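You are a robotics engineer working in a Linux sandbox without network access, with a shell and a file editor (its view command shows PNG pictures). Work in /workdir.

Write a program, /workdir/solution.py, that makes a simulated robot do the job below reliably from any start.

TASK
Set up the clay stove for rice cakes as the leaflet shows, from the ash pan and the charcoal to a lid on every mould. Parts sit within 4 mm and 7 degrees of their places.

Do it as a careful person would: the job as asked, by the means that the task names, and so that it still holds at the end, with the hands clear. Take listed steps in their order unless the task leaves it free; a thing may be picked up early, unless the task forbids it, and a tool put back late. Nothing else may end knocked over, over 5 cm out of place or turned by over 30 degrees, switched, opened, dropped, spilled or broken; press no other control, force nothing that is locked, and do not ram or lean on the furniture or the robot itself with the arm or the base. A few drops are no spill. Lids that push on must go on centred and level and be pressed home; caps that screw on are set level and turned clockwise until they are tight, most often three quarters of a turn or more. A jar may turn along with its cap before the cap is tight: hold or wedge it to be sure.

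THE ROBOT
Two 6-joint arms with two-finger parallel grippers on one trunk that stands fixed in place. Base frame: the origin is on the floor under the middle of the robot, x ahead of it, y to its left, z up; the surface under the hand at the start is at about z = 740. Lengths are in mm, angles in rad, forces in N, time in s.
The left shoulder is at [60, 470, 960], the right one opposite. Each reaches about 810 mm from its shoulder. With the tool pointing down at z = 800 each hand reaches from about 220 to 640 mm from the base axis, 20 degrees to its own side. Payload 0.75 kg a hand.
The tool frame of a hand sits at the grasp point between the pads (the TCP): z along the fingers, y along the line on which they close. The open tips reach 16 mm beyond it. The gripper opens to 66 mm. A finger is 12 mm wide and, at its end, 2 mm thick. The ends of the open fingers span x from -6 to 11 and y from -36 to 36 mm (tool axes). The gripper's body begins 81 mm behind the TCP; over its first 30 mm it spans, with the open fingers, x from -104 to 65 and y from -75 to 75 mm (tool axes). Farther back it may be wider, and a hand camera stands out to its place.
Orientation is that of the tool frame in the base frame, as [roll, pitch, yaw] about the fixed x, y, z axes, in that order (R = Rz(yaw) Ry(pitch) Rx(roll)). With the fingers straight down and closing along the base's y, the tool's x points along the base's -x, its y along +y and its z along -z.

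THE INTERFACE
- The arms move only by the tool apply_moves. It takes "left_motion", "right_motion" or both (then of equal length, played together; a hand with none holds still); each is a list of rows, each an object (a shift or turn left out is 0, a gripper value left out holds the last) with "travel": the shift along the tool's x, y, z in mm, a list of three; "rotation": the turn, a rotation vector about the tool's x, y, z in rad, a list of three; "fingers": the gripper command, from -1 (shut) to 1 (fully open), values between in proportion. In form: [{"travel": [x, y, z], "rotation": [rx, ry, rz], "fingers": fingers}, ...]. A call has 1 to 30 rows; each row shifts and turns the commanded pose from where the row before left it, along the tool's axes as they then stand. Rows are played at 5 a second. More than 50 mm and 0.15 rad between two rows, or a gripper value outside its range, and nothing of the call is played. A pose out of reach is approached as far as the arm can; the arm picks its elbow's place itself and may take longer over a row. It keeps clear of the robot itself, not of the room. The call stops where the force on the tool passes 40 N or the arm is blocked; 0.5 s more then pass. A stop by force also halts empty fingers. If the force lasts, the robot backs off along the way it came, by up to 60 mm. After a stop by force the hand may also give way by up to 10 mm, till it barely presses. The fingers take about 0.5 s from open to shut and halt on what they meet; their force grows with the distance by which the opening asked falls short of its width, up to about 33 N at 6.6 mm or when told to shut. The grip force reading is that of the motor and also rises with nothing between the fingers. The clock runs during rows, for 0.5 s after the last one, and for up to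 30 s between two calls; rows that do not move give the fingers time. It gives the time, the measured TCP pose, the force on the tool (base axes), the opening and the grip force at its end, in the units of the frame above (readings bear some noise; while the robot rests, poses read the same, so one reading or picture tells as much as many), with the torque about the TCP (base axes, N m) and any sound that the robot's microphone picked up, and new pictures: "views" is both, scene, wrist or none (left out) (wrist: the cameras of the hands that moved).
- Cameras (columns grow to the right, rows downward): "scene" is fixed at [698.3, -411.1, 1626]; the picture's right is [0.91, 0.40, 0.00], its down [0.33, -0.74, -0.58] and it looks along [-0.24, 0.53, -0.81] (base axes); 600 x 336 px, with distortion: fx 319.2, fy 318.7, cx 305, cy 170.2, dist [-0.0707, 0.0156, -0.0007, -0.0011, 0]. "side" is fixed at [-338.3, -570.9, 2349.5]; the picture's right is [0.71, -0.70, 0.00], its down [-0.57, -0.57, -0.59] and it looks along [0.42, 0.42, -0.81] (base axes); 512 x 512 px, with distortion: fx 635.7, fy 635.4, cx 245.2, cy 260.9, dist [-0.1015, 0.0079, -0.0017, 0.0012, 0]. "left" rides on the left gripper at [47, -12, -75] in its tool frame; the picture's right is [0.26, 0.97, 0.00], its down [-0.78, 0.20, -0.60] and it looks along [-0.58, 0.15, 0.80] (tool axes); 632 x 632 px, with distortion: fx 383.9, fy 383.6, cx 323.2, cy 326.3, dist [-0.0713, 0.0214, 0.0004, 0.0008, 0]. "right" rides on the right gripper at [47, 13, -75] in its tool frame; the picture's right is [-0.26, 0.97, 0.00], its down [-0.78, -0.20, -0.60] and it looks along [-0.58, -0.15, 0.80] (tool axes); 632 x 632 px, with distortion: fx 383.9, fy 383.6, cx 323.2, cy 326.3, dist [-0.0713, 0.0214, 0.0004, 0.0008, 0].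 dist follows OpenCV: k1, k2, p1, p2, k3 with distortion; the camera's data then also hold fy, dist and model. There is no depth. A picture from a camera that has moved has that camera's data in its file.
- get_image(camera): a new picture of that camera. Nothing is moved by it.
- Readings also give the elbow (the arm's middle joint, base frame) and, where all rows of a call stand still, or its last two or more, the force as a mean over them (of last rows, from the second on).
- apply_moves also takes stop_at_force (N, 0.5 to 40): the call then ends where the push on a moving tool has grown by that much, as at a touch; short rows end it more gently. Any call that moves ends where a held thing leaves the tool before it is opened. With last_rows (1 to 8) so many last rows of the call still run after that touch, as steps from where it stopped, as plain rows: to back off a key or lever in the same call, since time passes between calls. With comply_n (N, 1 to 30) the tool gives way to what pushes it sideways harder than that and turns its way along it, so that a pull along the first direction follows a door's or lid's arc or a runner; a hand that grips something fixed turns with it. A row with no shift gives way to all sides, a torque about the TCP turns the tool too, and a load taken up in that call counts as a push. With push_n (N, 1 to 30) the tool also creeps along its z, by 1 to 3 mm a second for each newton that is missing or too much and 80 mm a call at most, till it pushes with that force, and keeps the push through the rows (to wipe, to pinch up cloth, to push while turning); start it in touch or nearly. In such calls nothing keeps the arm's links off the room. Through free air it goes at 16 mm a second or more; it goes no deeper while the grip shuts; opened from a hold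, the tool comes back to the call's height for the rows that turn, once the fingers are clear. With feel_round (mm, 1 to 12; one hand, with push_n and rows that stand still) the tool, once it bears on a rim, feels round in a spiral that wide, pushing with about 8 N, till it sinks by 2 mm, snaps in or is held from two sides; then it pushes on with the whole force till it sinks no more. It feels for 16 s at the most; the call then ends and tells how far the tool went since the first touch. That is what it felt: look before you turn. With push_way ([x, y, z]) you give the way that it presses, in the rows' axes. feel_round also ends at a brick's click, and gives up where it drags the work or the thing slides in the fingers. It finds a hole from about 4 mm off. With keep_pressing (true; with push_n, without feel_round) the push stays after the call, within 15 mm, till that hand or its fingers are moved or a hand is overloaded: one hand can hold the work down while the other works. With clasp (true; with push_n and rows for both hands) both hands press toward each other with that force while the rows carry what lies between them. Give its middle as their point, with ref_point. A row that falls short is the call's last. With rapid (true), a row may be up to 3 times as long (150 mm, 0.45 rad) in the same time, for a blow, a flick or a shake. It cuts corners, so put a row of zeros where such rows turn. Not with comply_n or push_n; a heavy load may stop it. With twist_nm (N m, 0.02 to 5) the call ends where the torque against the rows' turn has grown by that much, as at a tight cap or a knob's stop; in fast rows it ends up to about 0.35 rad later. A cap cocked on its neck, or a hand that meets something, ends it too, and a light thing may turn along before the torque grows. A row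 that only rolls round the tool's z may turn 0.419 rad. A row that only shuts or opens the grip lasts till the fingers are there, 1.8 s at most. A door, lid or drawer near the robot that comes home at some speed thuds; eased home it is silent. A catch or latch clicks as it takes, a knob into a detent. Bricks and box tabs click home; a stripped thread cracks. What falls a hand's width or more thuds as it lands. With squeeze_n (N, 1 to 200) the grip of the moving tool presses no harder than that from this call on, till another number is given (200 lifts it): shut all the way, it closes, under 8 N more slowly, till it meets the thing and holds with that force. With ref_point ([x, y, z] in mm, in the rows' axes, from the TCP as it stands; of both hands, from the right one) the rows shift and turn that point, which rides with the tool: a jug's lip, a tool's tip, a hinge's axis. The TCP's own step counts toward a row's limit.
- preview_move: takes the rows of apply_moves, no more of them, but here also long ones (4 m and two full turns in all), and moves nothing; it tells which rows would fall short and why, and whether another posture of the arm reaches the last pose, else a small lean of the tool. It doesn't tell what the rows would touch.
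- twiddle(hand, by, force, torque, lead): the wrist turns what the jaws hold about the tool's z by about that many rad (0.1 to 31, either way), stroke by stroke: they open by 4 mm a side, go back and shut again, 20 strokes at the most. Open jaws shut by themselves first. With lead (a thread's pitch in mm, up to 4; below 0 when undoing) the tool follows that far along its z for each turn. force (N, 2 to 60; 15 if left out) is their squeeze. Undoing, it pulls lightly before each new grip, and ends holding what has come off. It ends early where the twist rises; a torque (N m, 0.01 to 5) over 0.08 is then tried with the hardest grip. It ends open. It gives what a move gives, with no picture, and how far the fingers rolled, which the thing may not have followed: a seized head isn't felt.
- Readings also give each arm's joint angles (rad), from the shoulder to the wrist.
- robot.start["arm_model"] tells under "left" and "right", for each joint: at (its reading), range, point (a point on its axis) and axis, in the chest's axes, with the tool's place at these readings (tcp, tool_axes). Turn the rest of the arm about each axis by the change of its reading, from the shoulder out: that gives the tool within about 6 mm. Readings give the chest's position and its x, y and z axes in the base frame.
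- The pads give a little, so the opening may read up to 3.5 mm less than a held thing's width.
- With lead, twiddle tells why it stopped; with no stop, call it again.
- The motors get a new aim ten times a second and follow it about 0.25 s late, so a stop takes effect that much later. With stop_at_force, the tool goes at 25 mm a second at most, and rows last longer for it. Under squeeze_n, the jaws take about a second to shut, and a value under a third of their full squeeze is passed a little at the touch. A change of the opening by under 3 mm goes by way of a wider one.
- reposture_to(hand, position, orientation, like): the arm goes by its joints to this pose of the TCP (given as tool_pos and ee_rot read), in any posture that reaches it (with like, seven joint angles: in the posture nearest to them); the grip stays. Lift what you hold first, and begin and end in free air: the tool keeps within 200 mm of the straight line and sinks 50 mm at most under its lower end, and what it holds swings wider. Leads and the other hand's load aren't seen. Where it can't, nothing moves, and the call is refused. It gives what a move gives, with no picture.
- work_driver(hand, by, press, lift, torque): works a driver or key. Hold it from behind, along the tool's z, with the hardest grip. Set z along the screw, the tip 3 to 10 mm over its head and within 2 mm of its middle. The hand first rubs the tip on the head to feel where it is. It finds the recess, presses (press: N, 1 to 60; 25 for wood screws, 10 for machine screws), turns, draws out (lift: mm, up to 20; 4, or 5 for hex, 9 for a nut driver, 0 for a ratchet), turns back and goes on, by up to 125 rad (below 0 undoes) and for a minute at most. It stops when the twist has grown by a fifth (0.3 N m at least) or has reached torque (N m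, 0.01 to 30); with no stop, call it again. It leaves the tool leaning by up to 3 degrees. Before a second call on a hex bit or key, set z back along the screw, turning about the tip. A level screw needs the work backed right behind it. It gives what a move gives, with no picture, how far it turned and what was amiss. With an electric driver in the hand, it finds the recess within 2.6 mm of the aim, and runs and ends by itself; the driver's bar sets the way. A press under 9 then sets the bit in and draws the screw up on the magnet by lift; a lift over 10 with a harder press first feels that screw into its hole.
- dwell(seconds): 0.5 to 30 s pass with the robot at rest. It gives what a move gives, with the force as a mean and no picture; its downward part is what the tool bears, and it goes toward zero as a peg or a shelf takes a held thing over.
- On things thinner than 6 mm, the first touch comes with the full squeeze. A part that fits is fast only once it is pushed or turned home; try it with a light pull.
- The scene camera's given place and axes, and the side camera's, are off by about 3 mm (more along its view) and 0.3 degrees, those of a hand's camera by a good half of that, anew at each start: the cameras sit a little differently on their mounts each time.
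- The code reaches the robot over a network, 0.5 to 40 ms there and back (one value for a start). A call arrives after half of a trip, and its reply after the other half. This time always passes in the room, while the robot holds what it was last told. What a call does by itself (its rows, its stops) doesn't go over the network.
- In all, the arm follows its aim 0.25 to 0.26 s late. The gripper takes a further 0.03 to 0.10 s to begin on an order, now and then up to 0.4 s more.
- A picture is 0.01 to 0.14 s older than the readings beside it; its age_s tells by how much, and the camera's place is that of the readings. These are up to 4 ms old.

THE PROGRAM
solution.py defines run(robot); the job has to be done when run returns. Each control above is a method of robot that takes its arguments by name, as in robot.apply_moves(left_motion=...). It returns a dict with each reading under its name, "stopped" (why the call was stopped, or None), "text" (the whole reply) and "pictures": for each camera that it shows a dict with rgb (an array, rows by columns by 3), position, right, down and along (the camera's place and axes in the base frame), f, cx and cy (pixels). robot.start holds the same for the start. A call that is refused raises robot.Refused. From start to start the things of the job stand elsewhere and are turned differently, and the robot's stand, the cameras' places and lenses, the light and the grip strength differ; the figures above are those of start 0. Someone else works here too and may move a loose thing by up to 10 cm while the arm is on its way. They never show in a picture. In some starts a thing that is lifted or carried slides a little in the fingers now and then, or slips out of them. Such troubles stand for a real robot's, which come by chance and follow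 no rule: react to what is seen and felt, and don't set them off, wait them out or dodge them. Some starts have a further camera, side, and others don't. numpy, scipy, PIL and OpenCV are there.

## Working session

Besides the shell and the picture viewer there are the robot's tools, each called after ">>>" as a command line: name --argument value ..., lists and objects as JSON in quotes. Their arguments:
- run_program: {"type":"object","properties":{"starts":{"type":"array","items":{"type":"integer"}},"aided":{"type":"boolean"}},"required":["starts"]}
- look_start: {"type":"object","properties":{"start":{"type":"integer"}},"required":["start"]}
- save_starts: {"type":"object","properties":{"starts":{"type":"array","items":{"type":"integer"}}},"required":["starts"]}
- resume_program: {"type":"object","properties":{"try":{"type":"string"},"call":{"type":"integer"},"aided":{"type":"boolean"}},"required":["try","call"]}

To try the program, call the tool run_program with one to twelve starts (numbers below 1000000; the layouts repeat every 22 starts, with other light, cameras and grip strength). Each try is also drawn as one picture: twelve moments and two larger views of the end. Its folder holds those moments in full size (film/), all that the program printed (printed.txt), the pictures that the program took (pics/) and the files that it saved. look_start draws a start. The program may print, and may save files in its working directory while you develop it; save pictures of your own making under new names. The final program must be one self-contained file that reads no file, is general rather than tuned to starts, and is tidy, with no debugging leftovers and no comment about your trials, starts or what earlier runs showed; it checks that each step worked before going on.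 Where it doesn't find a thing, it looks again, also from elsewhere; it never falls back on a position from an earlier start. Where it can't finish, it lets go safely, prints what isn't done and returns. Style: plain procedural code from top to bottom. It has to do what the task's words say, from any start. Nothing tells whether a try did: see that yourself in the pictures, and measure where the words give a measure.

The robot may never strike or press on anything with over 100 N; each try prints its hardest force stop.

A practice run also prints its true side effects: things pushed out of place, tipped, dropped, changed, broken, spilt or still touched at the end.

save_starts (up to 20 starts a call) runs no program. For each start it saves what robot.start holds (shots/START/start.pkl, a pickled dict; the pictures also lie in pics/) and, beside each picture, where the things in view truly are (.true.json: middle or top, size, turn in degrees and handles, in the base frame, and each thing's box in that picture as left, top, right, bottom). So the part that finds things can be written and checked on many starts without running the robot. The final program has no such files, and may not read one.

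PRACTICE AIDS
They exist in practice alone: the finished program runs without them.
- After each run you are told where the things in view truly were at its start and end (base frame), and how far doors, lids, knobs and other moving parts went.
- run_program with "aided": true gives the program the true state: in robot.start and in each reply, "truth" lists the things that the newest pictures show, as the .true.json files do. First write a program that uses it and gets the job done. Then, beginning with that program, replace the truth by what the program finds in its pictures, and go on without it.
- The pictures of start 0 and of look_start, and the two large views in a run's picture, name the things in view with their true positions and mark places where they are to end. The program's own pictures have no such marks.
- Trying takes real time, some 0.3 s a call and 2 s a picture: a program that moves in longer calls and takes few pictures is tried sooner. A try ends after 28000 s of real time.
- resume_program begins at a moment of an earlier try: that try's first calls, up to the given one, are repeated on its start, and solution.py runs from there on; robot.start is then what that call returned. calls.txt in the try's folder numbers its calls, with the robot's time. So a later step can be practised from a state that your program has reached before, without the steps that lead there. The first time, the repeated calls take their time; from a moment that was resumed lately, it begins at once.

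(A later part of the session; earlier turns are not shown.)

```bash
cd /workdir && cat src/p2_vision.py
```

```text
# ---------------------------------------------------------------- shapes

# Picture layers in which edges are sought: redness, brightness and blackness.
CLAY, LIGHT, BLACK = range(3)
FAR, ALL, NEAR = -1, 0, 1


def arc(layer, radius, height, inside=1, side=ALL, centre=(0, 0), count=48):
    """Edge points on a circle, as rows of place, direction, facing and layer.

    The layer is higher to the left of the direction. A point shows where it faces the camera.
    """
    out = np.array([way(a) for a in (np.arange(count) + 0.5) * 2 * np.pi / count])
    facing = out * side if side else np.tile(UP, (count, 1))
    return np.c_[radius * out + [*centre, height], inside * np.cross(UP, out), facing, np.full(count, layer)]


def bar(layer, start, end, count, facing=UP):
    places = np.linspace(start, end, count)
    direction = (places[-1] - places[0]) / norm(places[-1] - places[0])
    return np.c_[places, np.tile([*direction, *facing, layer], (count, 1))]


def both_sides(edge, axis):
    flip = np.where(np.arange(3) == axis, -1, 1)
    return np.r_[edge, edge * np.r_[flip, -flip, flip, 1]]


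def clear_of_lugs(edge):
    return edge[np.abs(edge[:, 1]) > 21]


def outline(*edges):
    """Edges in one table, with their number in a last column."""
    return np.vstack([np.c_[edge, np.full(len(edge), i)] for i, edge in enumerate(edges)])


# Each part is described from the middle of its underside. The stove's opening faces -y, its
# notches and the plate's lugs lie on x, and the pan's handle points along -y.
HOLES = [np.zeros(3)] + [67.1 * way((30 + 60 * i) * DEG) for i in range(6)]
NOTCHES = both_sides(both_sides(bar(CLAY, (116, 17.7, 120.5), (124, 17.7, 120.5), 5), 0), 1)
DOORWAY = both_sides(bar(CLAY, (36.8, -104.2, 32), (36.8, -104.2, 10), 8, (0, -1, 0)), 0)
EDGES = {
    'stove': outline(clear_of_lugs(arc(CLAY, 126.5, 118.9, 1, FAR, count=96)),
                     clear_of_lugs(arc(CLAY, 114.3, 119.8, -1, count=96)),
                     arc(CLAY, 123.1, 82.7, -1, NEAR), arc(CLAY, 124.6, 94.9, 1, NEAR), NOTCHES, DOORWAY),
    'pan': outline(both_sides(bar(LIGHT, (32.3, 70, 21), (32.3, -30, 21), 18), 0),
                   bar(LIGHT, (-28, 74, 21), (28, 74, 21), 12), bar(LIGHT, (30, -37.5, 30), (-30, -37.5, 30), 12),
                   both_sides(bar(CLAY, (6.1, -73, 22), (6.1, -48, 22), 7, (-1, 0, 0)), 0),
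                   both_sides(bar(CLAY, (6.1, -73, 9), (6.1, -48, 9), 7, (1, 0, 0)), 0)),
    'basket': outline(arc(BLACK, 55, 31, 1, FAR), arc(BLACK, 55, 0, 1, NEAR), arc(LIGHT, 52.9, 31, -1),
                      arc(LIGHT, 8.7, 56, count=16)),
    'plate': outline(clear_of_lugs(arc(CLAY, 110.3, 10, 1, FAR, count=64)),
                     clear_of_lugs(arc(CLAY, 110.3, 0, 1, NEAR, count=64)),
                     np.vstack([arc(CLAY, 24, 10, -1, NEAR, hole[:2], 20) for hole in HOLES]),
                     np.vstack([arc(CLAY, 24, 0, -1, FAR, hole[:2], 20) for hole in HOLES]),
                     both_sides(both_sides(bar(CLAY, (124, 14.5, 10), (113, 14.5, 10), 5, (0, -1, 0)), 0), 1),
                     both_sides(both_sides(bar(CLAY, (124, 14.5, 0), (113, 14.5, 0), 5, (0, 1, 0)), 0), 1)),
    'mould': outline(arc(CLAY, 24.6, 22, -1), arc(CLAY, 28, 21, 1, FAR), arc(CLAY, 28, 12.5, 1, NEAR)),
    'lid': outline(arc(CLAY, 29, 9, 1, FAR), arc(CLAY, 29, 6, 1, NEAR), arc(CLAY, 8.7, 33.5, count=20)),
}

# Upright rings that fill each part: middle x and y, inner and outer radius, bottom and top.
SOLIDS = {
    'stove': [(0, 0, 0, 110, 0, 45), (0, 0, 88, 114, 45, 62), (0, 0, 96, 121, 62, 82), (0, 0, 101, 124, 82, 110),
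              (0, 0, 115, 125.5, 110, 118)],
    'pan': [(0, 45, 0, 46, 0, 21), (0, -8, 0, 48, 0, 26), (0, -60, 0, 16, 0, 23)],
    'basket': [(0, 0, 0, 55, 0, 31), (0, 0, 0, 9, 31, 56)],
    'plate': [(0, 0, 0, 110.3, 0, 10), (113, 0, 0, 17, 0, 10), (-113, 0, 0, 17, 0, 10)],
    'mould': [(0, 0, 0, 28, 12.5, 22), (0, 0, 0, 21, 0, 12.5)],
    'lid': [(0, 0, 0, 29, 6, 9), (0, 0, 0, 21, 0, 13), (0, 0, 0, 9, 13, 34)],
}
RADIUS = {'stove': 126.5, 'pan': 80.0, 'basket': 55.0, 'plate': 127.0, 'mould': 28.0, 'lid': 29.0}
MASS = {'stove': 0.0, 'pan': 0.15, 'basket': 0.2, 'plate': 0.5, 'mould': 0.03, 'lid': 0.03}
COUNT = {'stove': 1, 'plate': 1, 'basket': 1, 'pan': 1, 'mould': 7, 'lid': 7}

# The middle of the pads' working ends, in the tool's frame.
PAD = np.array([3.0, 0.0, 11.0])


def finger_edges(opening):
    half = opening / 2
    return outline(both_sides(bar(BLACK, (-3.2, half + 0.4, 10.9), (-18.5, half + 4.6, -31.3), 14), 1),
                   both_sides(bar(BLACK, (13.1, half + 11.8, -8.7), (8.5, half + 3.6, 12.5), 12), 1),
                   both_sides(bar(BLACK, (5.0, half, 15.6), (0.8, half, 15.6), 6), 1))


def finger_corners(opening, side):
    corners = np.array([(-2, -0.3, 16), (8.3, -0.3, 16), (8.3, 2.7, 16), (14, 13, -10), (-11, 2.2, -10),
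                        (-23, 5.4, -43), (-29, 7, -58), (25, 5, -43), (23, 26, -40), (-40, 45, -55)])
    return (corners + [0, opening / 2, 0]) * [1, side, 1]


def surface(kind):
    """Points round the rims of a part's solids."""
    return np.array([(x + outer * np.cos(a), y + outer * np.sin(a), z) for x, y, _, outer, low, high in SOLIDS[kind]
                     for z in (low, high) for a in np.arange(24) * np.pi / 12])


def solids_of(things):
    rings = [np.r_[carried(place(thing), [x, y, low])[:2], inner, outer, place(thing)[2, 3] + [low, high]]
             for thing in things for x, y, inner, outer, low, high in SOLIDS[thing.kind]]
    return np.array(rings).reshape(-1, 6)


def hidden_by(rings, points, eye):
    """Which points the rings hide from the eye above them."""
    rise = np.maximum(eye[2] - points[:, 2], 1)[:, None]
    low = np.clip((rings[:, 4] - points[:, 2:]) / rise, 1.5 / rise, 1)
    high = np.minimum((rings[:, 5] - points[:, 2:]) / rise, 1)
    start, run = points[:, None, :2] - rings[:, :2], (eye[:2] - points[:, :2])[:, None]
    closest = np.clip(-(start * run).sum(2) / ((run * run).sum(2) + 1e-9), low, high)
    near, first, last = (norm(start + run * share[..., None], axis=2) for share in (closest, low, high))
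    return ((high > low) & (near < rings[:, 3] + 0.7) & (np.maximum(first, last) > rings[:, 2])).any(1)


# ---------------------------------------------------------------- pictures

def project(view, points):
    lens = view.lens
    depth = np.maximum(points[..., 2], 1)
    x, y = points[..., 0] / depth, points[..., 1] / depth
    k1, k2, p1, p2 = lens['dist'][:4]
    r2 = np.minimum(x * x + y * y, 3)
    gain = 1 + k1 * r2 + k2 * r2 * r2
    return np.stack([lens['f'] * (x * gain + 2 * p1 * x * y + p2 * (r2 + 2 * x * x)) + lens['cx'],
                     lens['fy'] * (y * gain + p1 * (r2 + 2 * y * y) + 2 * p2 * x * y) + lens['cy']], -1)


def sample(image, pixels):
    pixels = pixels.astype(np.float32)
    return cv2.remap(image, pixels[..., 0], pixels[..., 1], cv2.INTER_LINEAR)


def blank_out(view, points):
    hull = cv2.convexHull(np.clip(project(view, points), -3000, 3000).astype(np.int32))
    cv2.fillConvexPoly(view.free, hull, 0)
    cv2.polylines(view.free, [hull], True, 0, 8)


def take_view(job, arm):
    """The hand camera's last picture, white balanced and split into layers."""
    picture = job.reply['pictures'][arm.name]
    rgb = cv2.GaussianBlur(picture['rgb'].astype(np.float32), (0, 0), 0.7)
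    pixels = rgb[:len(rgb) * 2 // 3:4, ::4].reshape(-1, 3)
    plain = pixels[(pixels.min(1) > 80) & (pixels.max(1) < 1.6 * pixels.min(1))]
    if len(plain) > 0.1 * len(pixels):
        arm.white = np.median(plain, 0)
    rgb *= 170 / arm.white
    red = rgb[..., 0]
    view = Record(arm=arm, lens=picture, rgb=rgb, layers=np.dstack([red - rgb[..., 2], rgb.mean(2), -np.minimum(red, 110)]))
    view.slopes = [cv2.GaussianBlur(cv2.Sobel(view.layers, -1, 1 - i, i, scale=1 / 8), (0, 0), 1.2) for i in (0, 1)]
    view.free = np.pad(np.ones((red.shape[0] - 10, red.shape[1] - 10), np.uint8), 5)
    if arm.mount is None:
        axes = Rotation.from_matrix(np.array([picture['right'], picture['down'], picture['along']]).T)
        arm.mount = inv(read_pose(job, arm)) @ frame(picture['position'], axes.as_matrix())
    if not arm.mount_known and arm.opening > 60:
        found = fit(view, finger_edges(arm.opening), inv(arm.mount), np.diag([1.5] * 3 + [0.2 * DEG] * 3) ** 2, 3.5)
        if found.support > 0.8:
            arm.mount, arm.mount_known = inv(found.pose), True
    for side in (-1, 1):
        blank_out(view, carried(inv(arm.mount), finger_corners(arm.opening, side)))
    return view


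def camera(arm):
    return tool(arm) @ arm.mount


def in_sight(view, edges, pose):
    """Which edge points face the camera and fall on the free part of the picture."""
    toward = inv(pose)[:3, 3] - edges[:, :3]
    points = carried(pose, edges[:, :3])
    facing = (toward * edges[:, 6:9]).sum(1) > 0
    return facing & (points[:, 2] > 20) & (sample(view.free, project(view, points)[None])[0] > 0)


def edge_marks(view, edges, pose):
    """Pixels of the edge points, their uphill normals, and how a step of the part moves them."""
    points = carried(pose, edges[:, :3])
    pixels = project(view, points)
    moves = np.stack([(project(view, points + 0.1 * axis) - pixels) / 0.1 for axis in pose[:3, :3].T], 1)
    along = (moves * edges[:, 3:6, None]).sum(1)
    normals = along[:, ::-1] * [1, -1] / (norm(along, axis=1)[:, None] + 1e-9)
    pull = (moves * normals[:, None]).sum(2)
    return pixels, normals, np.c_[pull, np.cross(edges[:, :3], pull)]


def pick_layer(values, edges):
    return values[np.arange(len(edges)), ..., edges[:, 9].astype(int)]


def seek_edges(view, edges, pixels, normals, reach):
    """Distance along each normal to the best edge, and how steep that edge is."""
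    steps = np.arange(-np.ceil(reach) - 2, np.ceil(reach) + 3)
    profile = pick_layer(sample(view.layers, pixels[:, None] + steps[:, None] * normals[:, None]), edges)
    slope = (profile[:, 2:] - profile[:, :-2]) / 2
    before, here, after = slope[:, :-2], slope[:, 1:-1], slope[:, 2:]
    peaks = np.where((here >= before) & (here > after), here, 0)
    best = np.arange(len(edges)), (np.sqrt(np.maximum(peaks, 0)) * np.exp(-(steps[2:-2] / reach) ** 2)).argmax(1)
    fine = (before - after)[best] / np.minimum(2 * (before - 2 * here + after)[best], -1e-6)
    return steps[2:-2][best[1]] + np.clip(fine, -1, 1), peaks[best]


def best_shift(view, edges, pixels, normals, reach):
    """The shift in the picture that lays the edge points on the most edges."""
    steps = np.linspace(-reach, reach, 2 * int(min(reach / 1.5, 14)) + 1)
    shifts = np.stack(np.meshgrid(steps, steps), -1).reshape(-1, 2)
    moved = pixels[:, None] + shifts
    slope = sum(pick_layer(sample(view.slopes[i], moved), edges) * normals[:, i:i + 1] for i in (0, 1))
    return shifts[(np.tanh(slope / 8).mean(0) - 0.08 * (norm(shifts, axis=1) / reach) ** 2).argmax()]


def fit(view, edges, guess, doubt, slack):
    """Fits edges to the picture, from a pose in the camera's frame that may be some mm off.

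    Gives the pose, the step that leads there from the guess, the doubt that is left, and the
    share of the edge points that lie on an edge of the picture.
    """
    groups = np.eye(int(edges[:, 10].max()) + 1)[edges[:, 10].astype(int)]
    pixels, normals, pulls = edge_marks(view, edges, guess)
    scale = view.lens['f'] / np.median(carried(guess, edges[:, :3])[:, 2])
    reach = np.clip(slack * scale, 3, 45)
    offsets = normals @ best_shift(view, edges, pixels, normals, reach)
    prior = np.zeros((6 + groups.shape[1],) * 2)
    prior[:6, :6] = inv(doubt)
    prior[6:, 6:] = np.eye(groups.shape[1]) / (0.3 ** 2 + (0.2 * scale) ** 2)
    step = np.linalg.solve(pulls.T @ pulls / 4 + prior[:6, :6], pulls.T @ offsets / 4)
    close = max(1.2, 0.45 * scale)
    for share in (0.6, 0.4, 0.25, 0.15, 0, 0):
        width = max(reach * share, 2.2 * close)
        pixels, normals, pulls = edge_marks(view, edges, guess @ nudge(step))
        offsets, steepness = seek_edges(view, edges, pixels, normals, width)
        terms, wanted, rest = np.c_[pulls, groups], offsets + pulls @ step, offsets
        for _ in range(3):
            weights = np.clip((steepness - 1.5) / 4, 0, 1) / (1 + (rest / (0.4 * width)) ** 2) ** 2 / (0.25 * width) ** 2
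            knowledge = terms.T * weights @ terms + prior
            solution = np.linalg.solve(knowledge, terms.T * weights @ wanted)
            rest = wanted - terms @ solution
        step = solution[:6]
    on_edge = (steepness > 2.5) & (np.abs(wanted - pulls @ step) < 1.5 * close) & (np.abs(rest) < close)
    return Record(pose=guess @ nudge(step), step=step, doubt=inv(knowledge)[:6, :6], support=on_edge.mean(),
                  surprise=step @ prior[:6, :6] @ step, edges=edges, on_edge=on_edge)


# ---------------------------------------------------------------- the map

# One Kalman filter holds the errors of both arms and six numbers for each part at rest.
# A part that has been put into the stove has its pose relative to the stove.
ON_TABLE = np.array([1, 1, 0.2, 0.15 * DEG, 0.15 * DEG, 1])
IN_HAND = np.array([1.5, 0.7, 1.5, 1.5 * DEG, 3 * DEG, 1.5 * DEG])
ENOUGH_SUPPORT = {'stove': 0.55, 'pan': 0.6, 'basket': 0.5, 'plate': 0.6, 'mould': 0.62, 'lid': 0.62}


def place(thing):
    return place(thing.base) @ thing.pose if thing.base else thing.pose


def spot(thing):
    return place(thing)[:3, 3]


def parts(job, kind):
    return [thing for thing in job.things if thing.kind == kind]


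def slots(job, thing):
    return 2 * ERRORS + 6 * [other is thing for other in job.things].index(True) + np.arange(6)


def arm_slots(job, arm):
    return ERRORS * (arm is job.arms[1]) + np.arange(ERRORS)


def remember(job, kind, pose, spread, base=None, sightings=0):
    thing = Record(kind=kind, mass=MASS[kind], pose=pose, base=base, sightings=sightings, misses=0, seen=None,
                   seated=False, covered=False)
    job.things.append(thing)
    job.doubt = np.pad(job.doubt, (0, 6))
    job.doubt[-6:, -6:] = np.diag(np.square(spread))
    return thing


def forget(job, thing):
    gone = slots(job, thing)
    job.doubt = np.delete(np.delete(job.doubt, gone, 0), gone, 1)
    job.things = [other for other in job.things if other is not thing]


def loosen(job, thing, shift, turn):
    own = slots(job, thing)[[0, 1, 5]]
    job.doubt[own, own] += np.square([shift, shift, turn])


def let_calibration_age(job, arm):
    """The local part of the calibration fades with the way gone since the last look."""
    gone = step_of(inv(arm.looked_from) @ tool(arm))
    keep = np.exp(-0.05 - norm(gone[:3]) / 200 - norm(gone[3:]))
    local = arm_slots(job, arm)[-6:]
    arm.errors[-6:] *= keep
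    job.doubt[local] *= keep
    job.doubt[:, local] *= keep
    job.doubt[local, local] += (1 - keep ** 2) * ERROR_SPREAD[-6:] ** 2
    arm.looked_from = tool(arm)


def error_effects(arm):
    """How each calibration number moves the tool, in its own axes."""
    weight, back = torques(arm, arm.q), inv(tool(arm))
    changes = np.diag(0.01 * ERROR_SPREAD)
    return np.array([step_of(back @ true_pose(arm, arm.q, arm.errors + change, weight)) for change in changes]).T / changes.sum(0)


def visible_edges(job, view, thing, pose):
    """The part's edge points that the view should show, and the share that they make up."""
    eye, edges = camera(view.arm), EDGES[thing.kind]
    facing = ((carried(inv(pose), eye[:3, 3]) - edges[:, :3]) * edges[:, 6:9]).sum(1) > 0
    edges = edges[in_sight(view, edges, inv(eye) @ pose)]
    if len(edges):
        others = [other for other in job.things if other.sightings and (other is not thing or thing.kind == 'stove')]
        edges = edges[~hidden_by(solids_of(others), carried(pose, edges[:, :3]), eye[:3, 3])]
    return edges, len(edges) / max(facing.sum(), 1)


def sight(job, view, thing, slack=None):
    """Fits a known part in the view and lets the filter learn from it.

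    Gives True if it is there, False if it is not, and None if the view cannot tell.
    """
    arm, pose = view.arm, place(thing)
    edges, share = visible_edges(job, view, thing, pose)
    guess = inv(camera(arm)) @ pose
    if share < 0.2 or len(edges) < 22 or norm(guess[:3, 3]) > 520 + 1.5 * RADIUS[thing.kind]:
        return None
    effect = np.zeros((6, len(job.doubt)))
    effect[:, slots(job, thing)] = np.eye(6)
    if thing.base:
        effect[:, slots(job, thing.base)] = adjoint(inv(thing.pose))
    effect[:, arm_slots(job, arm)] = -adjoint(inv(pose) @ tool(arm)) @ view.effects
    doubt = effect @ job.doubt @ effect.T + np.diag([0.25, 0.25, 0.3] + [0.3 / RADIUS[thing.kind]] * 3) ** 2
    slack = slack or 1.5 + 2.5 * np.sqrt(np.linalg.eigvalsh(doubt[:3, :3]).max())
    found = fit(view, edges, guess, doubt, slack)
    if found.support < ENOUGH_SUPPORT[thing.kind] or found.surprise > 30:
        return False if share > 0.55 else None
    gain = job.doubt @ effect.T @ inv(doubt)
    change = gain @ found.step
    job.doubt -= gain @ (doubt - found.doubt - np.diag(0.03 * found.step) ** 2) @ gain.T
    job.doubt = (job.doubt + job.doubt.T) / 2
    for each in job.arms:
        each.errors += change[arm_slots(job, each)]
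    for other, step in zip(job.things, change[2 * ERRORS:].reshape(-1, 6)):
        other.pose = other.pose @ nudge(step)
    thing.sightings, thing.misses, thing.seen, thing.found = thing.sightings + 1, 0, view, found
    return True


def sight_known(job, view):
    """Sights every known part, the large and near ones first, and marks those that are gone."""
    eye = camera(view.arm)[:3, 3]
    for thing in sorted(job.things, key=lambda other: norm(spot(other) - eye) / RADIUS[other.kind]):
        if not thing.covered and sight(job, view, thing) is False and not thing.seated:
            kept = job.doubt.copy()
            loosen(job, thing, 8, 5 * DEG)
            if not sight(job, view, thing):
                job.doubt = kept
                thing.misses += 1


# ---------------------------------------------------------------- finding parts

CELL = 3.2


def band(inner, outer):
    return lambda x, y: (np.hypot(x, y) >= inner) & (np.hypot(x, y) < outer)


def box(half, near, far):
    return lambda x, y: (np.abs(x) < half) & (y > near) & (y < far)


def hole_patches(x, y):
    return np.any([np.hypot(x - hole[0], y - hole[1]) < 17 for hole in HOLES], 0)


# Seen from above at a height, over a range of turns, a part shows these colours in these patches.
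LOOKS = {
    'stove': (120, [0], [('bright', 1, band(113, 125)), ('bright', -0.7, band(85, 106)), ('clay', -0.3, band(132, 144))]),
    'plate': (8, range(0, 60, 10), [('clay', 1, band(94, 106)), ('clay', -0.6, hole_patches), ('clay', -0.6, band(118, 128))]),
    'basket': (26, [0], [('black', 1, band(0, 50)), ('black', -1, band(64, 76))]),
    'pan': (17, range(0, 360, 10), [('steel', 0.6, box(30, -34, 72)), ('clay', 0.7, box(5, -73, -46)),
                                    ('clay', -0.7, lambda x, y: box(24, -88, -30)(x, y) & ~box(11, -82, -38)(x, y)),
                                    ('steel', -0.5, lambda x, y: box(58, -40, 98)(x, y) & ~box(46, -40, 86)(x, y))]),
    'mould': (19, [0], [('clay', 1, band(0, 25)), ('tan', -1, band(0, 19)), ('clay', -1, band(34, 41))]),
    'lid': (10, [0], [('tan', 1, band(0, 25)), ('clay', -1, band(34, 41))]),
}


def colours_from_above(view, height):
    """The table as seen from above at a height: its grid of places and a map for each colour."""
    eye = camera(view.arm)
    xs, ys = np.meshgrid(np.arange(90, 900, CELL), eye[1, 3] + np.arange(-520, 520, CELL))
    points = carried(inv(eye), np.dstack([xs, ys, np.full_like(xs, height)]))
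    pixels = project(view, points)
    red, green, blue = np.moveaxis(sample(view.rgb, pixels), 2, 0)
    clay = np.clip(((red - blue) / (red + 15) - 0.25) / 0.2, 0, 1)
    colours = {'clay': clay, 'bright': clay * np.clip((red - blue - 65) / 40, 0, 1),
               'tan': clay * np.clip((green - 65) / 25, 0, 1), 'black': np.clip((65 - red) / 20, 0, 1) * (1 - clay),
               'steel': np.clip((blue - red) / (red + 15) / 0.05, 0, 1),
               'free': (sample(view.free, pixels) * (points[..., 2] > 20)).astype(np.float32)}
    return np.dstack([xs, ys]), colours


def candidates(view, kind, floor=TABLE):
    """Poses at which the view has the colours of that kind of part, the likeliest first."""
    height, turns, patches = LOOKS[kind]
    grid, colours = colours_from_above(view, floor + height)
    size = int((RADIUS[kind] + 24) / CELL)
    xs, ys = np.meshgrid(*[np.arange(-size, size + 1) * CELL] * 2)
    scores = np.zeros((len(turns),) + grid.shape[:2], np.float32)
    for score, turn in zip(scores, np.array(turns) * DEG):
        for colour, weight, inside in patches:
            mask = inside(xs * np.cos(turn) + ys * np.sin(turn), ys * np.cos(turn) - xs * np.sin(turn))
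            kernel = (mask / mask.sum()).astype(np.float32)
            shown = cv2.filter2D(colours['free'], -1, kernel, borderType=cv2.BORDER_CONSTANT)
            total = cv2.filter2D(colours[colour] * colours['free'], -1, kernel, borderType=cv2.BORDER_CONSTANT)
            score += np.where(shown > 0.55, weight * total / np.maximum(shown, 0.55), -1)
    best = scores.max(0)
    peaks = np.argwhere((best == cv2.dilate(best, np.ones((size, size)))) & (best > 0.42))
    peaks = sorted(map(tuple, peaks), key=lambda peak: -best[peak])[:3 * COUNT[kind]]
    return [frame([*grid[peak], floor], rot_z(turns[scores[:, peak[0], peak[1]].argmax()] * DEG)) for peak in peaks]


def match(view, edges, pose):
    """How well these edges lie on the picture's, from 0 to 1."""
    shown = edges[in_sight(view, edges, pose)]
    if len(shown) < len(edges) / 4:
        return 0
    offsets, steepness = seek_edges(view, shown, *edge_marks(view, shown, pose)[:2], 2.5)
    return (np.tanh(steepness / 8) * np.exp(-(offsets / 2.5) ** 2)).sum() / max(len(shown), len(edges) / 2)


def turned_to_fit(view, kind, pose):
    """The pose of the stove or the plate, turned so that its notches or lugs fit. None if they do not show."""
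    guess, edges = inv(camera(view.arm)) @ pose, EDGES[kind]
    rims = edges[(edges[:, 10] < 2) & in_sight(view, edges, guess)]
    if len(rims) < 25:
        return None
    centred = fit(view, rims, guess, np.diag([15, 15, 15, 0.07, 0.07, 1e-3]) ** 2, 14).pose
    keys = edges[edges[:, 10] == 4] if kind == 'stove' else edges[edges[:, 10] >= 2]
    score, turn = max((match(view, keys, centred @ frame(0, rot_z(a))), a) for a in np.arange(0, 180, 0.75) * DEG)
    return pose @ frame(0, rot_z(turn)) if score > 0.3 else None


def discover(job, view, kind):
    """Adds the parts of a kind that the view shows on the table and the map lacks."""
    for pose in candidates(view, kind):
        near = [other for other in job.things
                if norm(spot(other)[:2] - pose[:2, 3]) < 0.7 * max(RADIUS[other.kind], RADIUS[kind])]
        if any(not other.misses and not (kind == 'stove' and other.base) for other in near):
            continue
        if kind in ('stove', 'plate'):
            pose = turned_to_fit(view, kind, pose)
        if pose is None:
            continue
        thing = remember(job, kind, pose, ON_TABLE * [150, 150, 1, 1, 1, 0.2])
        if not sight(job, view, thing, 5 + 0.06 * RADIUS[kind]):
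            forget(job, thing)
            continue
        for old in [other for other in parts(job, kind) if other.misses]:
            if kind == 'stove' and thing.pose[:3, 0] @ old.pose[:3, 0] < 0:
                turn_half_round(job, thing)
            for other in job.things:
                other.base = thing if other.base is old else other.base
            forget(job, old)


def turn_half_round(job, thing):
    own, half = slots(job, thing), frame(0, rot_z(np.pi))
    thing.pose = thing.pose @ half
    job.doubt[own] = adjoint(half) @ job.doubt[own]
    job.doubt[:, own] = job.doubt[:, own] @ adjoint(half).T


def lacking(job):
    """The kinds of which the map has fewer parts than the job."""
    known = [thing.kind for thing in job.things + [arm.held for arm in job.arms] if thing and not thing.misses]
    return [kind for kind in COUNT if known.count(kind) < COUNT[kind]]


def sight_held(view):
    """Fits the held part, so that its place in the hand is known, and blanks it out of the view."""
    arm = view.arm
    guess = inv(arm.mount) @ arm.grasp
    edges = EDGES[arm.held.kind]
    edges = edges[in_sight(view, edges, guess)]
    into_part = adjoint(inv(arm.grasp) @ frame(PAD))
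    arm.held.seen = None
    for give in (1, 3):
        doubt = into_part @ np.diag(IN_HAND * give) ** 2 @ into_part.T
        found = fit(view, edges, guess, doubt, 3.0 * give) if len(edges) > 15 else None
        if found and found.support > ENOUGH_SUPPORT[arm.held.kind] and found.surprise < 30:
            arm.grasp, arm.held.seen, arm.held.found = arm.mount @ found.pose, view, found
            break
    for ring in surface(arm.held.kind).reshape(-1, 48, 3):
        blank_out(view, carried(inv(arm.mount) @ arm.grasp, ring))


def look(job, arm, seek=False):
    """Works the hand camera's last picture into the map."""
    let_calibration_age(job, arm)
    view = arm.view = take_view(job, arm)
    view.effects = error_effects(arm)
    if arm.held:
        sight_held(view)
    sight_known(job, view)
    for kind in lacking(job) if seek else ():
        discover(job, view, kind)
    return view
```

```bash
cd /workdir && cat src/p3_plan.py
```

```text
# ---------------------------------------------------------------- planning

OPEN = 66.0
TABLE_BACK = 680.0
TILTS = np.array([0, 8, 16, 22, 28, 32, 36, 40, 43, 46, 49, 52, 55]) * DEG
ROUND = np.arange(24) * 15 * DEG
SIGHT = np.array([-0.27, 0.0, 0.963])

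# For each kind: how far the fingers open round it, from how far off it is looked at, the turns
# at which it fits its seat, and its holds. A hold is the point between the pads and the hand's
# heading, both in the part's axes, and the part's width there. Holds after the first one of a pan,
# mould or lid only serve to fetch it from an awkward place.
HANDLING = {
    'pan': Record(opening=36.0, distance=130, turns=[0],
                  holds=[((0, -57, 12.5), np.pi / 2, 12.2)] + [((side * 33.5, 10, 14), turn * np.pi / 2, 2.5)
                                                              for side in (-1, 1) for turn in (-1, 1)]),
    'basket': Record(opening=50.0, distance=100, turns=None, holds=[((0, 0, 47), 0, 18.0)]),
    'plate': Record(opening=35.0, distance=150, turns=[0, np.pi],
                    holds=[(hole / 2 + 6.5 * UP, bearing(hole) + side * np.pi / 2, 20.5) for hole in HOLES[1:] for side in (-1, 1)]),
    'mould': Record(opening=OPEN, distance=70, turns=None, holds=[((0, 0, 18), 0, 56.0), ((-3, 0, 19.5), 0, 56.0)]),
    'lid': Record(opening=44.0, distance=70, turns=None, holds=[((0, 0, 26), 0, 17.8), ((-3, 0, 30), 0, 17.8)]),
}


def block(xs, ys, zs):
    return np.array([(x, y, z) for x in xs for y in ys for z in zs], float)


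def finger_points(opening):
    return np.vstack([finger_corners(opening, side)[:9] for side in (-1, 1)])


# The gripper's rail, its camera, the housing opposite the camera, and the wrist.
HAND_BODY = np.vstack([block((-26, 26), (-75, -50, -25, 0, 25, 50, 75), (-81, -100)),
                       block((43, 62), (-22, 0, 22), (-73, -90)), block((-65, -90, -104), (-25, 0, 25), (-85, -140)),
                       block((-32, 32), (-32, 32), (-130, -165, -200))])
OPEN_HAND = np.vstack([HAND_BODY, finger_points(OPEN), block((-22, 22), (-62, 62), (-50,))])


def is_round(kind):
    return HANDLING[kind].turns is None


def rings_besides(job, *left_out):
    return solids_of([thing for thing in job.things if all(thing is not other for other in left_out)])


def gaps(points, rings):
    """How far each point is from the parts."""
    radial = norm(points[:, None, :2] - rings[:, :2], axis=2)
    across = np.maximum(radial - rings[:, 3], rings[:, 2] - radial)
    upright = np.maximum(points[:, 2:] - rings[:, 5], rings[:, 4] - points[:, 2:])
    return np.maximum(across, upright).min(1, initial=500)


def stand_gap(points):
    """How far the points are from the robot's deck and the feet of its arms."""
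    x, y, z = points[:, 0], np.abs(points[:, 1]), points[:, 2]
    return min(np.max([x - 180, y - 630, z - 845], 0).min(), np.maximum(np.hypot(x - 60, y - 470) - 115, z - 960).min())


def room(arm, pose, q, opening, rings):
    """The least room that fingers, hand and forearm have to spare at this pose and these joints."""
    _, elbow, wrist, as_read = links(q)
    body = np.vstack([carried(pose, HAND_BODY), np.linspace(wrist, elbow, 8)[:6] + arm.shoulder - 38 * UP])
    hand = np.vstack([carried(pose, OPEN_HAND), carried(as_read, OPEN_HAND) + arm.shoulder])
    return min(gaps(carried(pose, finger_points(opening)), rings).min() - 1, gaps(body, rings).min() - 4,
               body[:, 2].min() - TABLE - 4, stand_gap(hand))


def backed_off(pose, distance):
    return shifted(pose, distance * (0.25 * UP - 0.75 * pose[:3, 2]))


def effort(arm, poses, opening, rings):
    """How awkward these poses are for the arm. Infinite where one cannot be taken."""
    total = 0
    for pose in poses:
        if norm(pose[:3, 3] - pose[:3, 2] * HAND - arm.shoulder) > WRIST_REACH + 25:
            return np.inf
        q = joints_for(arm, pose, 1)
        spare = joint_room(q)
        gap = room(arm, pose, q, opening, rings) if spare > 0 else -1
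        if gap < 0:
            return np.inf
        overhang = max(carried(pose, HAND_BODY)[:, 0].max() - TABLE_BACK, 0)
        failures = sum(norm(pose[:3, 3] - bad[:3, 3]) < 150 and np.trace(pose[:3, :3].T @ bad[:3, :3]) > 2.85 for bad in arm.failed_at)
        total = max(total, 6 * abs(q[5]) + 6 * abs(q[3]) + 150 * max(0.25 - spare, 0) + 3 * max(11 - gap, 0)
                    + 0.4 * overhang + 15 * failures)
    return total


def easiest(options):
    """The (effort, ...) option of least effort, or None."""
    return min((option for option in options if option[0] < np.inf), key=lambda option: option[0], default=None)


def pinch(point, heading, tilt):
    return frame(point, hand_axes(heading, tilt)) @ frame(-PAD)


def upright(pose, turn=0.0):
    return frame(pose[:3, 3], rot_z(bearing(pose[:3, 0]) + turn))


def pick_pose(thing, hold, heading):
    """The tool's pose for a hold. A round part is taken at any heading."""
    if is_round(thing.kind):
        point = carried(hold, PAD) * UP
        return frame(carried(place(thing), point) - point, rot_z(heading)) @ hold
    return upright(place(thing)) @ hold


def headings_for(arm, point, hold, zero):
    """Headings to try at a round part. A hand that is much tilted has to point away from its shoulder."""
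    if hold[2, 2] < -np.cos(30 * DEG):
        return ROUND + zero
    return bearing(point - arm.shoulder) + np.arange(-56, 57, 7) * DEG


def best_pick(job, arm, thing, hold):
    """The easiest heading at which the arm can take a part by this hold."""
    rings = rings_besides(job, thing, *parts(job, 'plate') * bool(thing.base))
    headings = headings_for(arm, spot(thing), hold, bearing(place(thing.base or thing)[:3, 0])) if is_round(thing.kind) else [0]
    poses = [(pick_pose(thing, hold, heading), heading) for heading in headings]
    return easiest((effort(arm, [pose, backed_off(pose, 50)], HANDLING[thing.kind].opening, rings), heading) for pose, heading in poses)


def best_drop(job, arm, kind, hold, target, leaving=None):
    """The easiest turn at which the arm can set a part down at the target."""
    how = HANDLING[kind]
    rings = rings_besides(job, leaving, *parts(job, 'plate') * bool(target[2, 3] > TABLE + 100))
    zero = bearing(target[:3, 0])
    turns = headings_for(arm, target[:3, 3], hold, zero) - zero if is_round(kind) else how.turns
    poses = [(target @ frame(0, rot_z(turn)) @ hold, turn) for turn in turns]
    return easiest((effort(arm, [pose, shifted(pose, 35 * UP)], how.opening, rings), turn) for pose, turn in poses)


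def ways_to_take(job, thing, tilts, fetching):
    """The ways in which an arm can take the part, by growing tilt, each with its effort."""
    holds = HANDLING[thing.kind].holds
    proper = len(holds) if thing.kind == 'plate' else 1
    for tilt in tilts:
        for arm in job.arms:
            for i, (point, heading, width) in enumerate(holds if fetching else holds[:proper]):
                hold = pinch(point, heading, tilt)
                pick = best_pick(job, arm, thing, hold)
                if pick:
                    yield tilt / DEG + pick[0] + 12 * (i >= proper), Record(arm=arm, thing=thing, hold=hold, width=width, heading=pick[1], tilt=tilt)


def plan_move(job, ways, target, drop=best_drop):
    """The easiest of these ways to take a part that also lets it be set down at the target, or None."""
    options = []
    for cost, plan in ways:
        if options and plan.tilt / DEG + 15 > easiest(options)[0]:
            break
        end = drop(job, plan.arm, plan.thing.kind, plan.hold, target, plan.thing)
        if end:
            options.append((cost + end[0], Record(**vars(plan), turn=end[1], target=target)))
    return easiest(options)


def fetches(job, thing):
    """The easiest ways to take a part only to set it down elsewhere on the table."""
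    return sorted(sorted(ways_to_take(job, thing, TILTS, True), key=lambda way: way[0])[:10], key=lambda way: way[1].tilt)


def free_spots(job, kind, remoteness, leaving=None):
    """Poses with room for a part on the stretch of table that the parts first stood on, nearest first."""
    grid = block(np.arange(205 + RADIUS[kind], job.stove_home[0] + 70, 20), np.arange(-600, 950, 20), [TABLE])
    roomy = grid[gaps(grid + 5 * UP, rings_besides(job, leaving)) > RADIUS[kind] + (10 if kind == 'pan' else 25)]
    spots = []
    for point in sorted(roomy, key=remoteness):
        if cv2.pointPolygonTest(job.field, tuple(point[:2]), True) > -15 and all(norm(point - other) > 50 for other in spots):
            spots.append(point)
    return [frame(point, rot_z(turn)) for point in spots for turn in (ROUND[::3] if kind == 'pan' else [0])]


def aloft(arm, pose, height):
    """The pose raised to a height and drawn in from the back of the table."""
    out = pose[:3, 3] - arm.shoulder
    reach = 570 + HAND * max(pose[:2, 2] @ out[:2] / norm(out[:2]) - 0.3, 0)
    lifted = shifted(pose, max(height - pose[2, 3], 0) * UP - max(norm(out[:2]) - reach, 0) * way(bearing(out)))
    return within_reach(arm, lifted)


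def route(job, arm, goal):
    """The lowest way to the goal that keeps the hand and what it holds clear of everything."""
    start, rings = tool(arm), rings_besides(job)
    load = carried(arm.grasp, surface(arm.held.kind)) if arm.held else PAD[None]

    def spare(pose):
        q, points = joints_for(arm, pose, 1), carried(pose, load)
        return min(room(arm, pose, q, OPEN, rings), gaps(points, rings).min(), stand_gap(points), 22 + 400 * joint_room(q))

    wanted, ways = min(22, spare(start) - 2, spare(goal) - 2), []
    for height in TABLE + np.array([70, 100, 140, 180, 220, 270]):
        first, last = aloft(arm, start, height), aloft(arm, goal, height)
        across = swing(arm, first, last)
        poses = line(start, first, 35) + across + line(last, goal, 30)
        least = min(min(map(spare, poses)) - wanted, min(map(spare, across[1:-2]), default=22) - 22)
        ways.append((-least, poses))
        if least >= 0:
            break
    return easiest(ways)[1]


def view_pose(arm, target, distance, heading, tilt):
    """The tool's pose at which the camera has the target at that distance, clear of the fingers."""
    axes = hand_axes(heading, tilt)
    side = 1 if arm.name == 'right' else -1
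    offset = np.array([47, 12.5 * side, -76]) + distance * (SIGHT - [0, 0.07 * side, 0])
    return within_reach(arm, frame(np.array(target) - axes @ offset, axes))


def best_view(job, arm, target, distance, headings=ROUND, tilts=(-15, 0, 15, 30)):
    """The easiest pose from which the arm sees the target, or None."""
    rings, options = rings_besides(job), []
    for heading in headings:
        for tilt in tilts:
            pose = view_pose(arm, target, distance, heading, tilt * DEG)
            askew = np.cross(carried(inv(pose @ arm.mount), target), inv(arm.mount)[:3, :3] @ SIGHT)
            options.append((effort(arm, [pose], OPEN, rings) + 0.3 * abs(tilt) + 0.4 * norm(askew), pose))
    return easiest(options)
```

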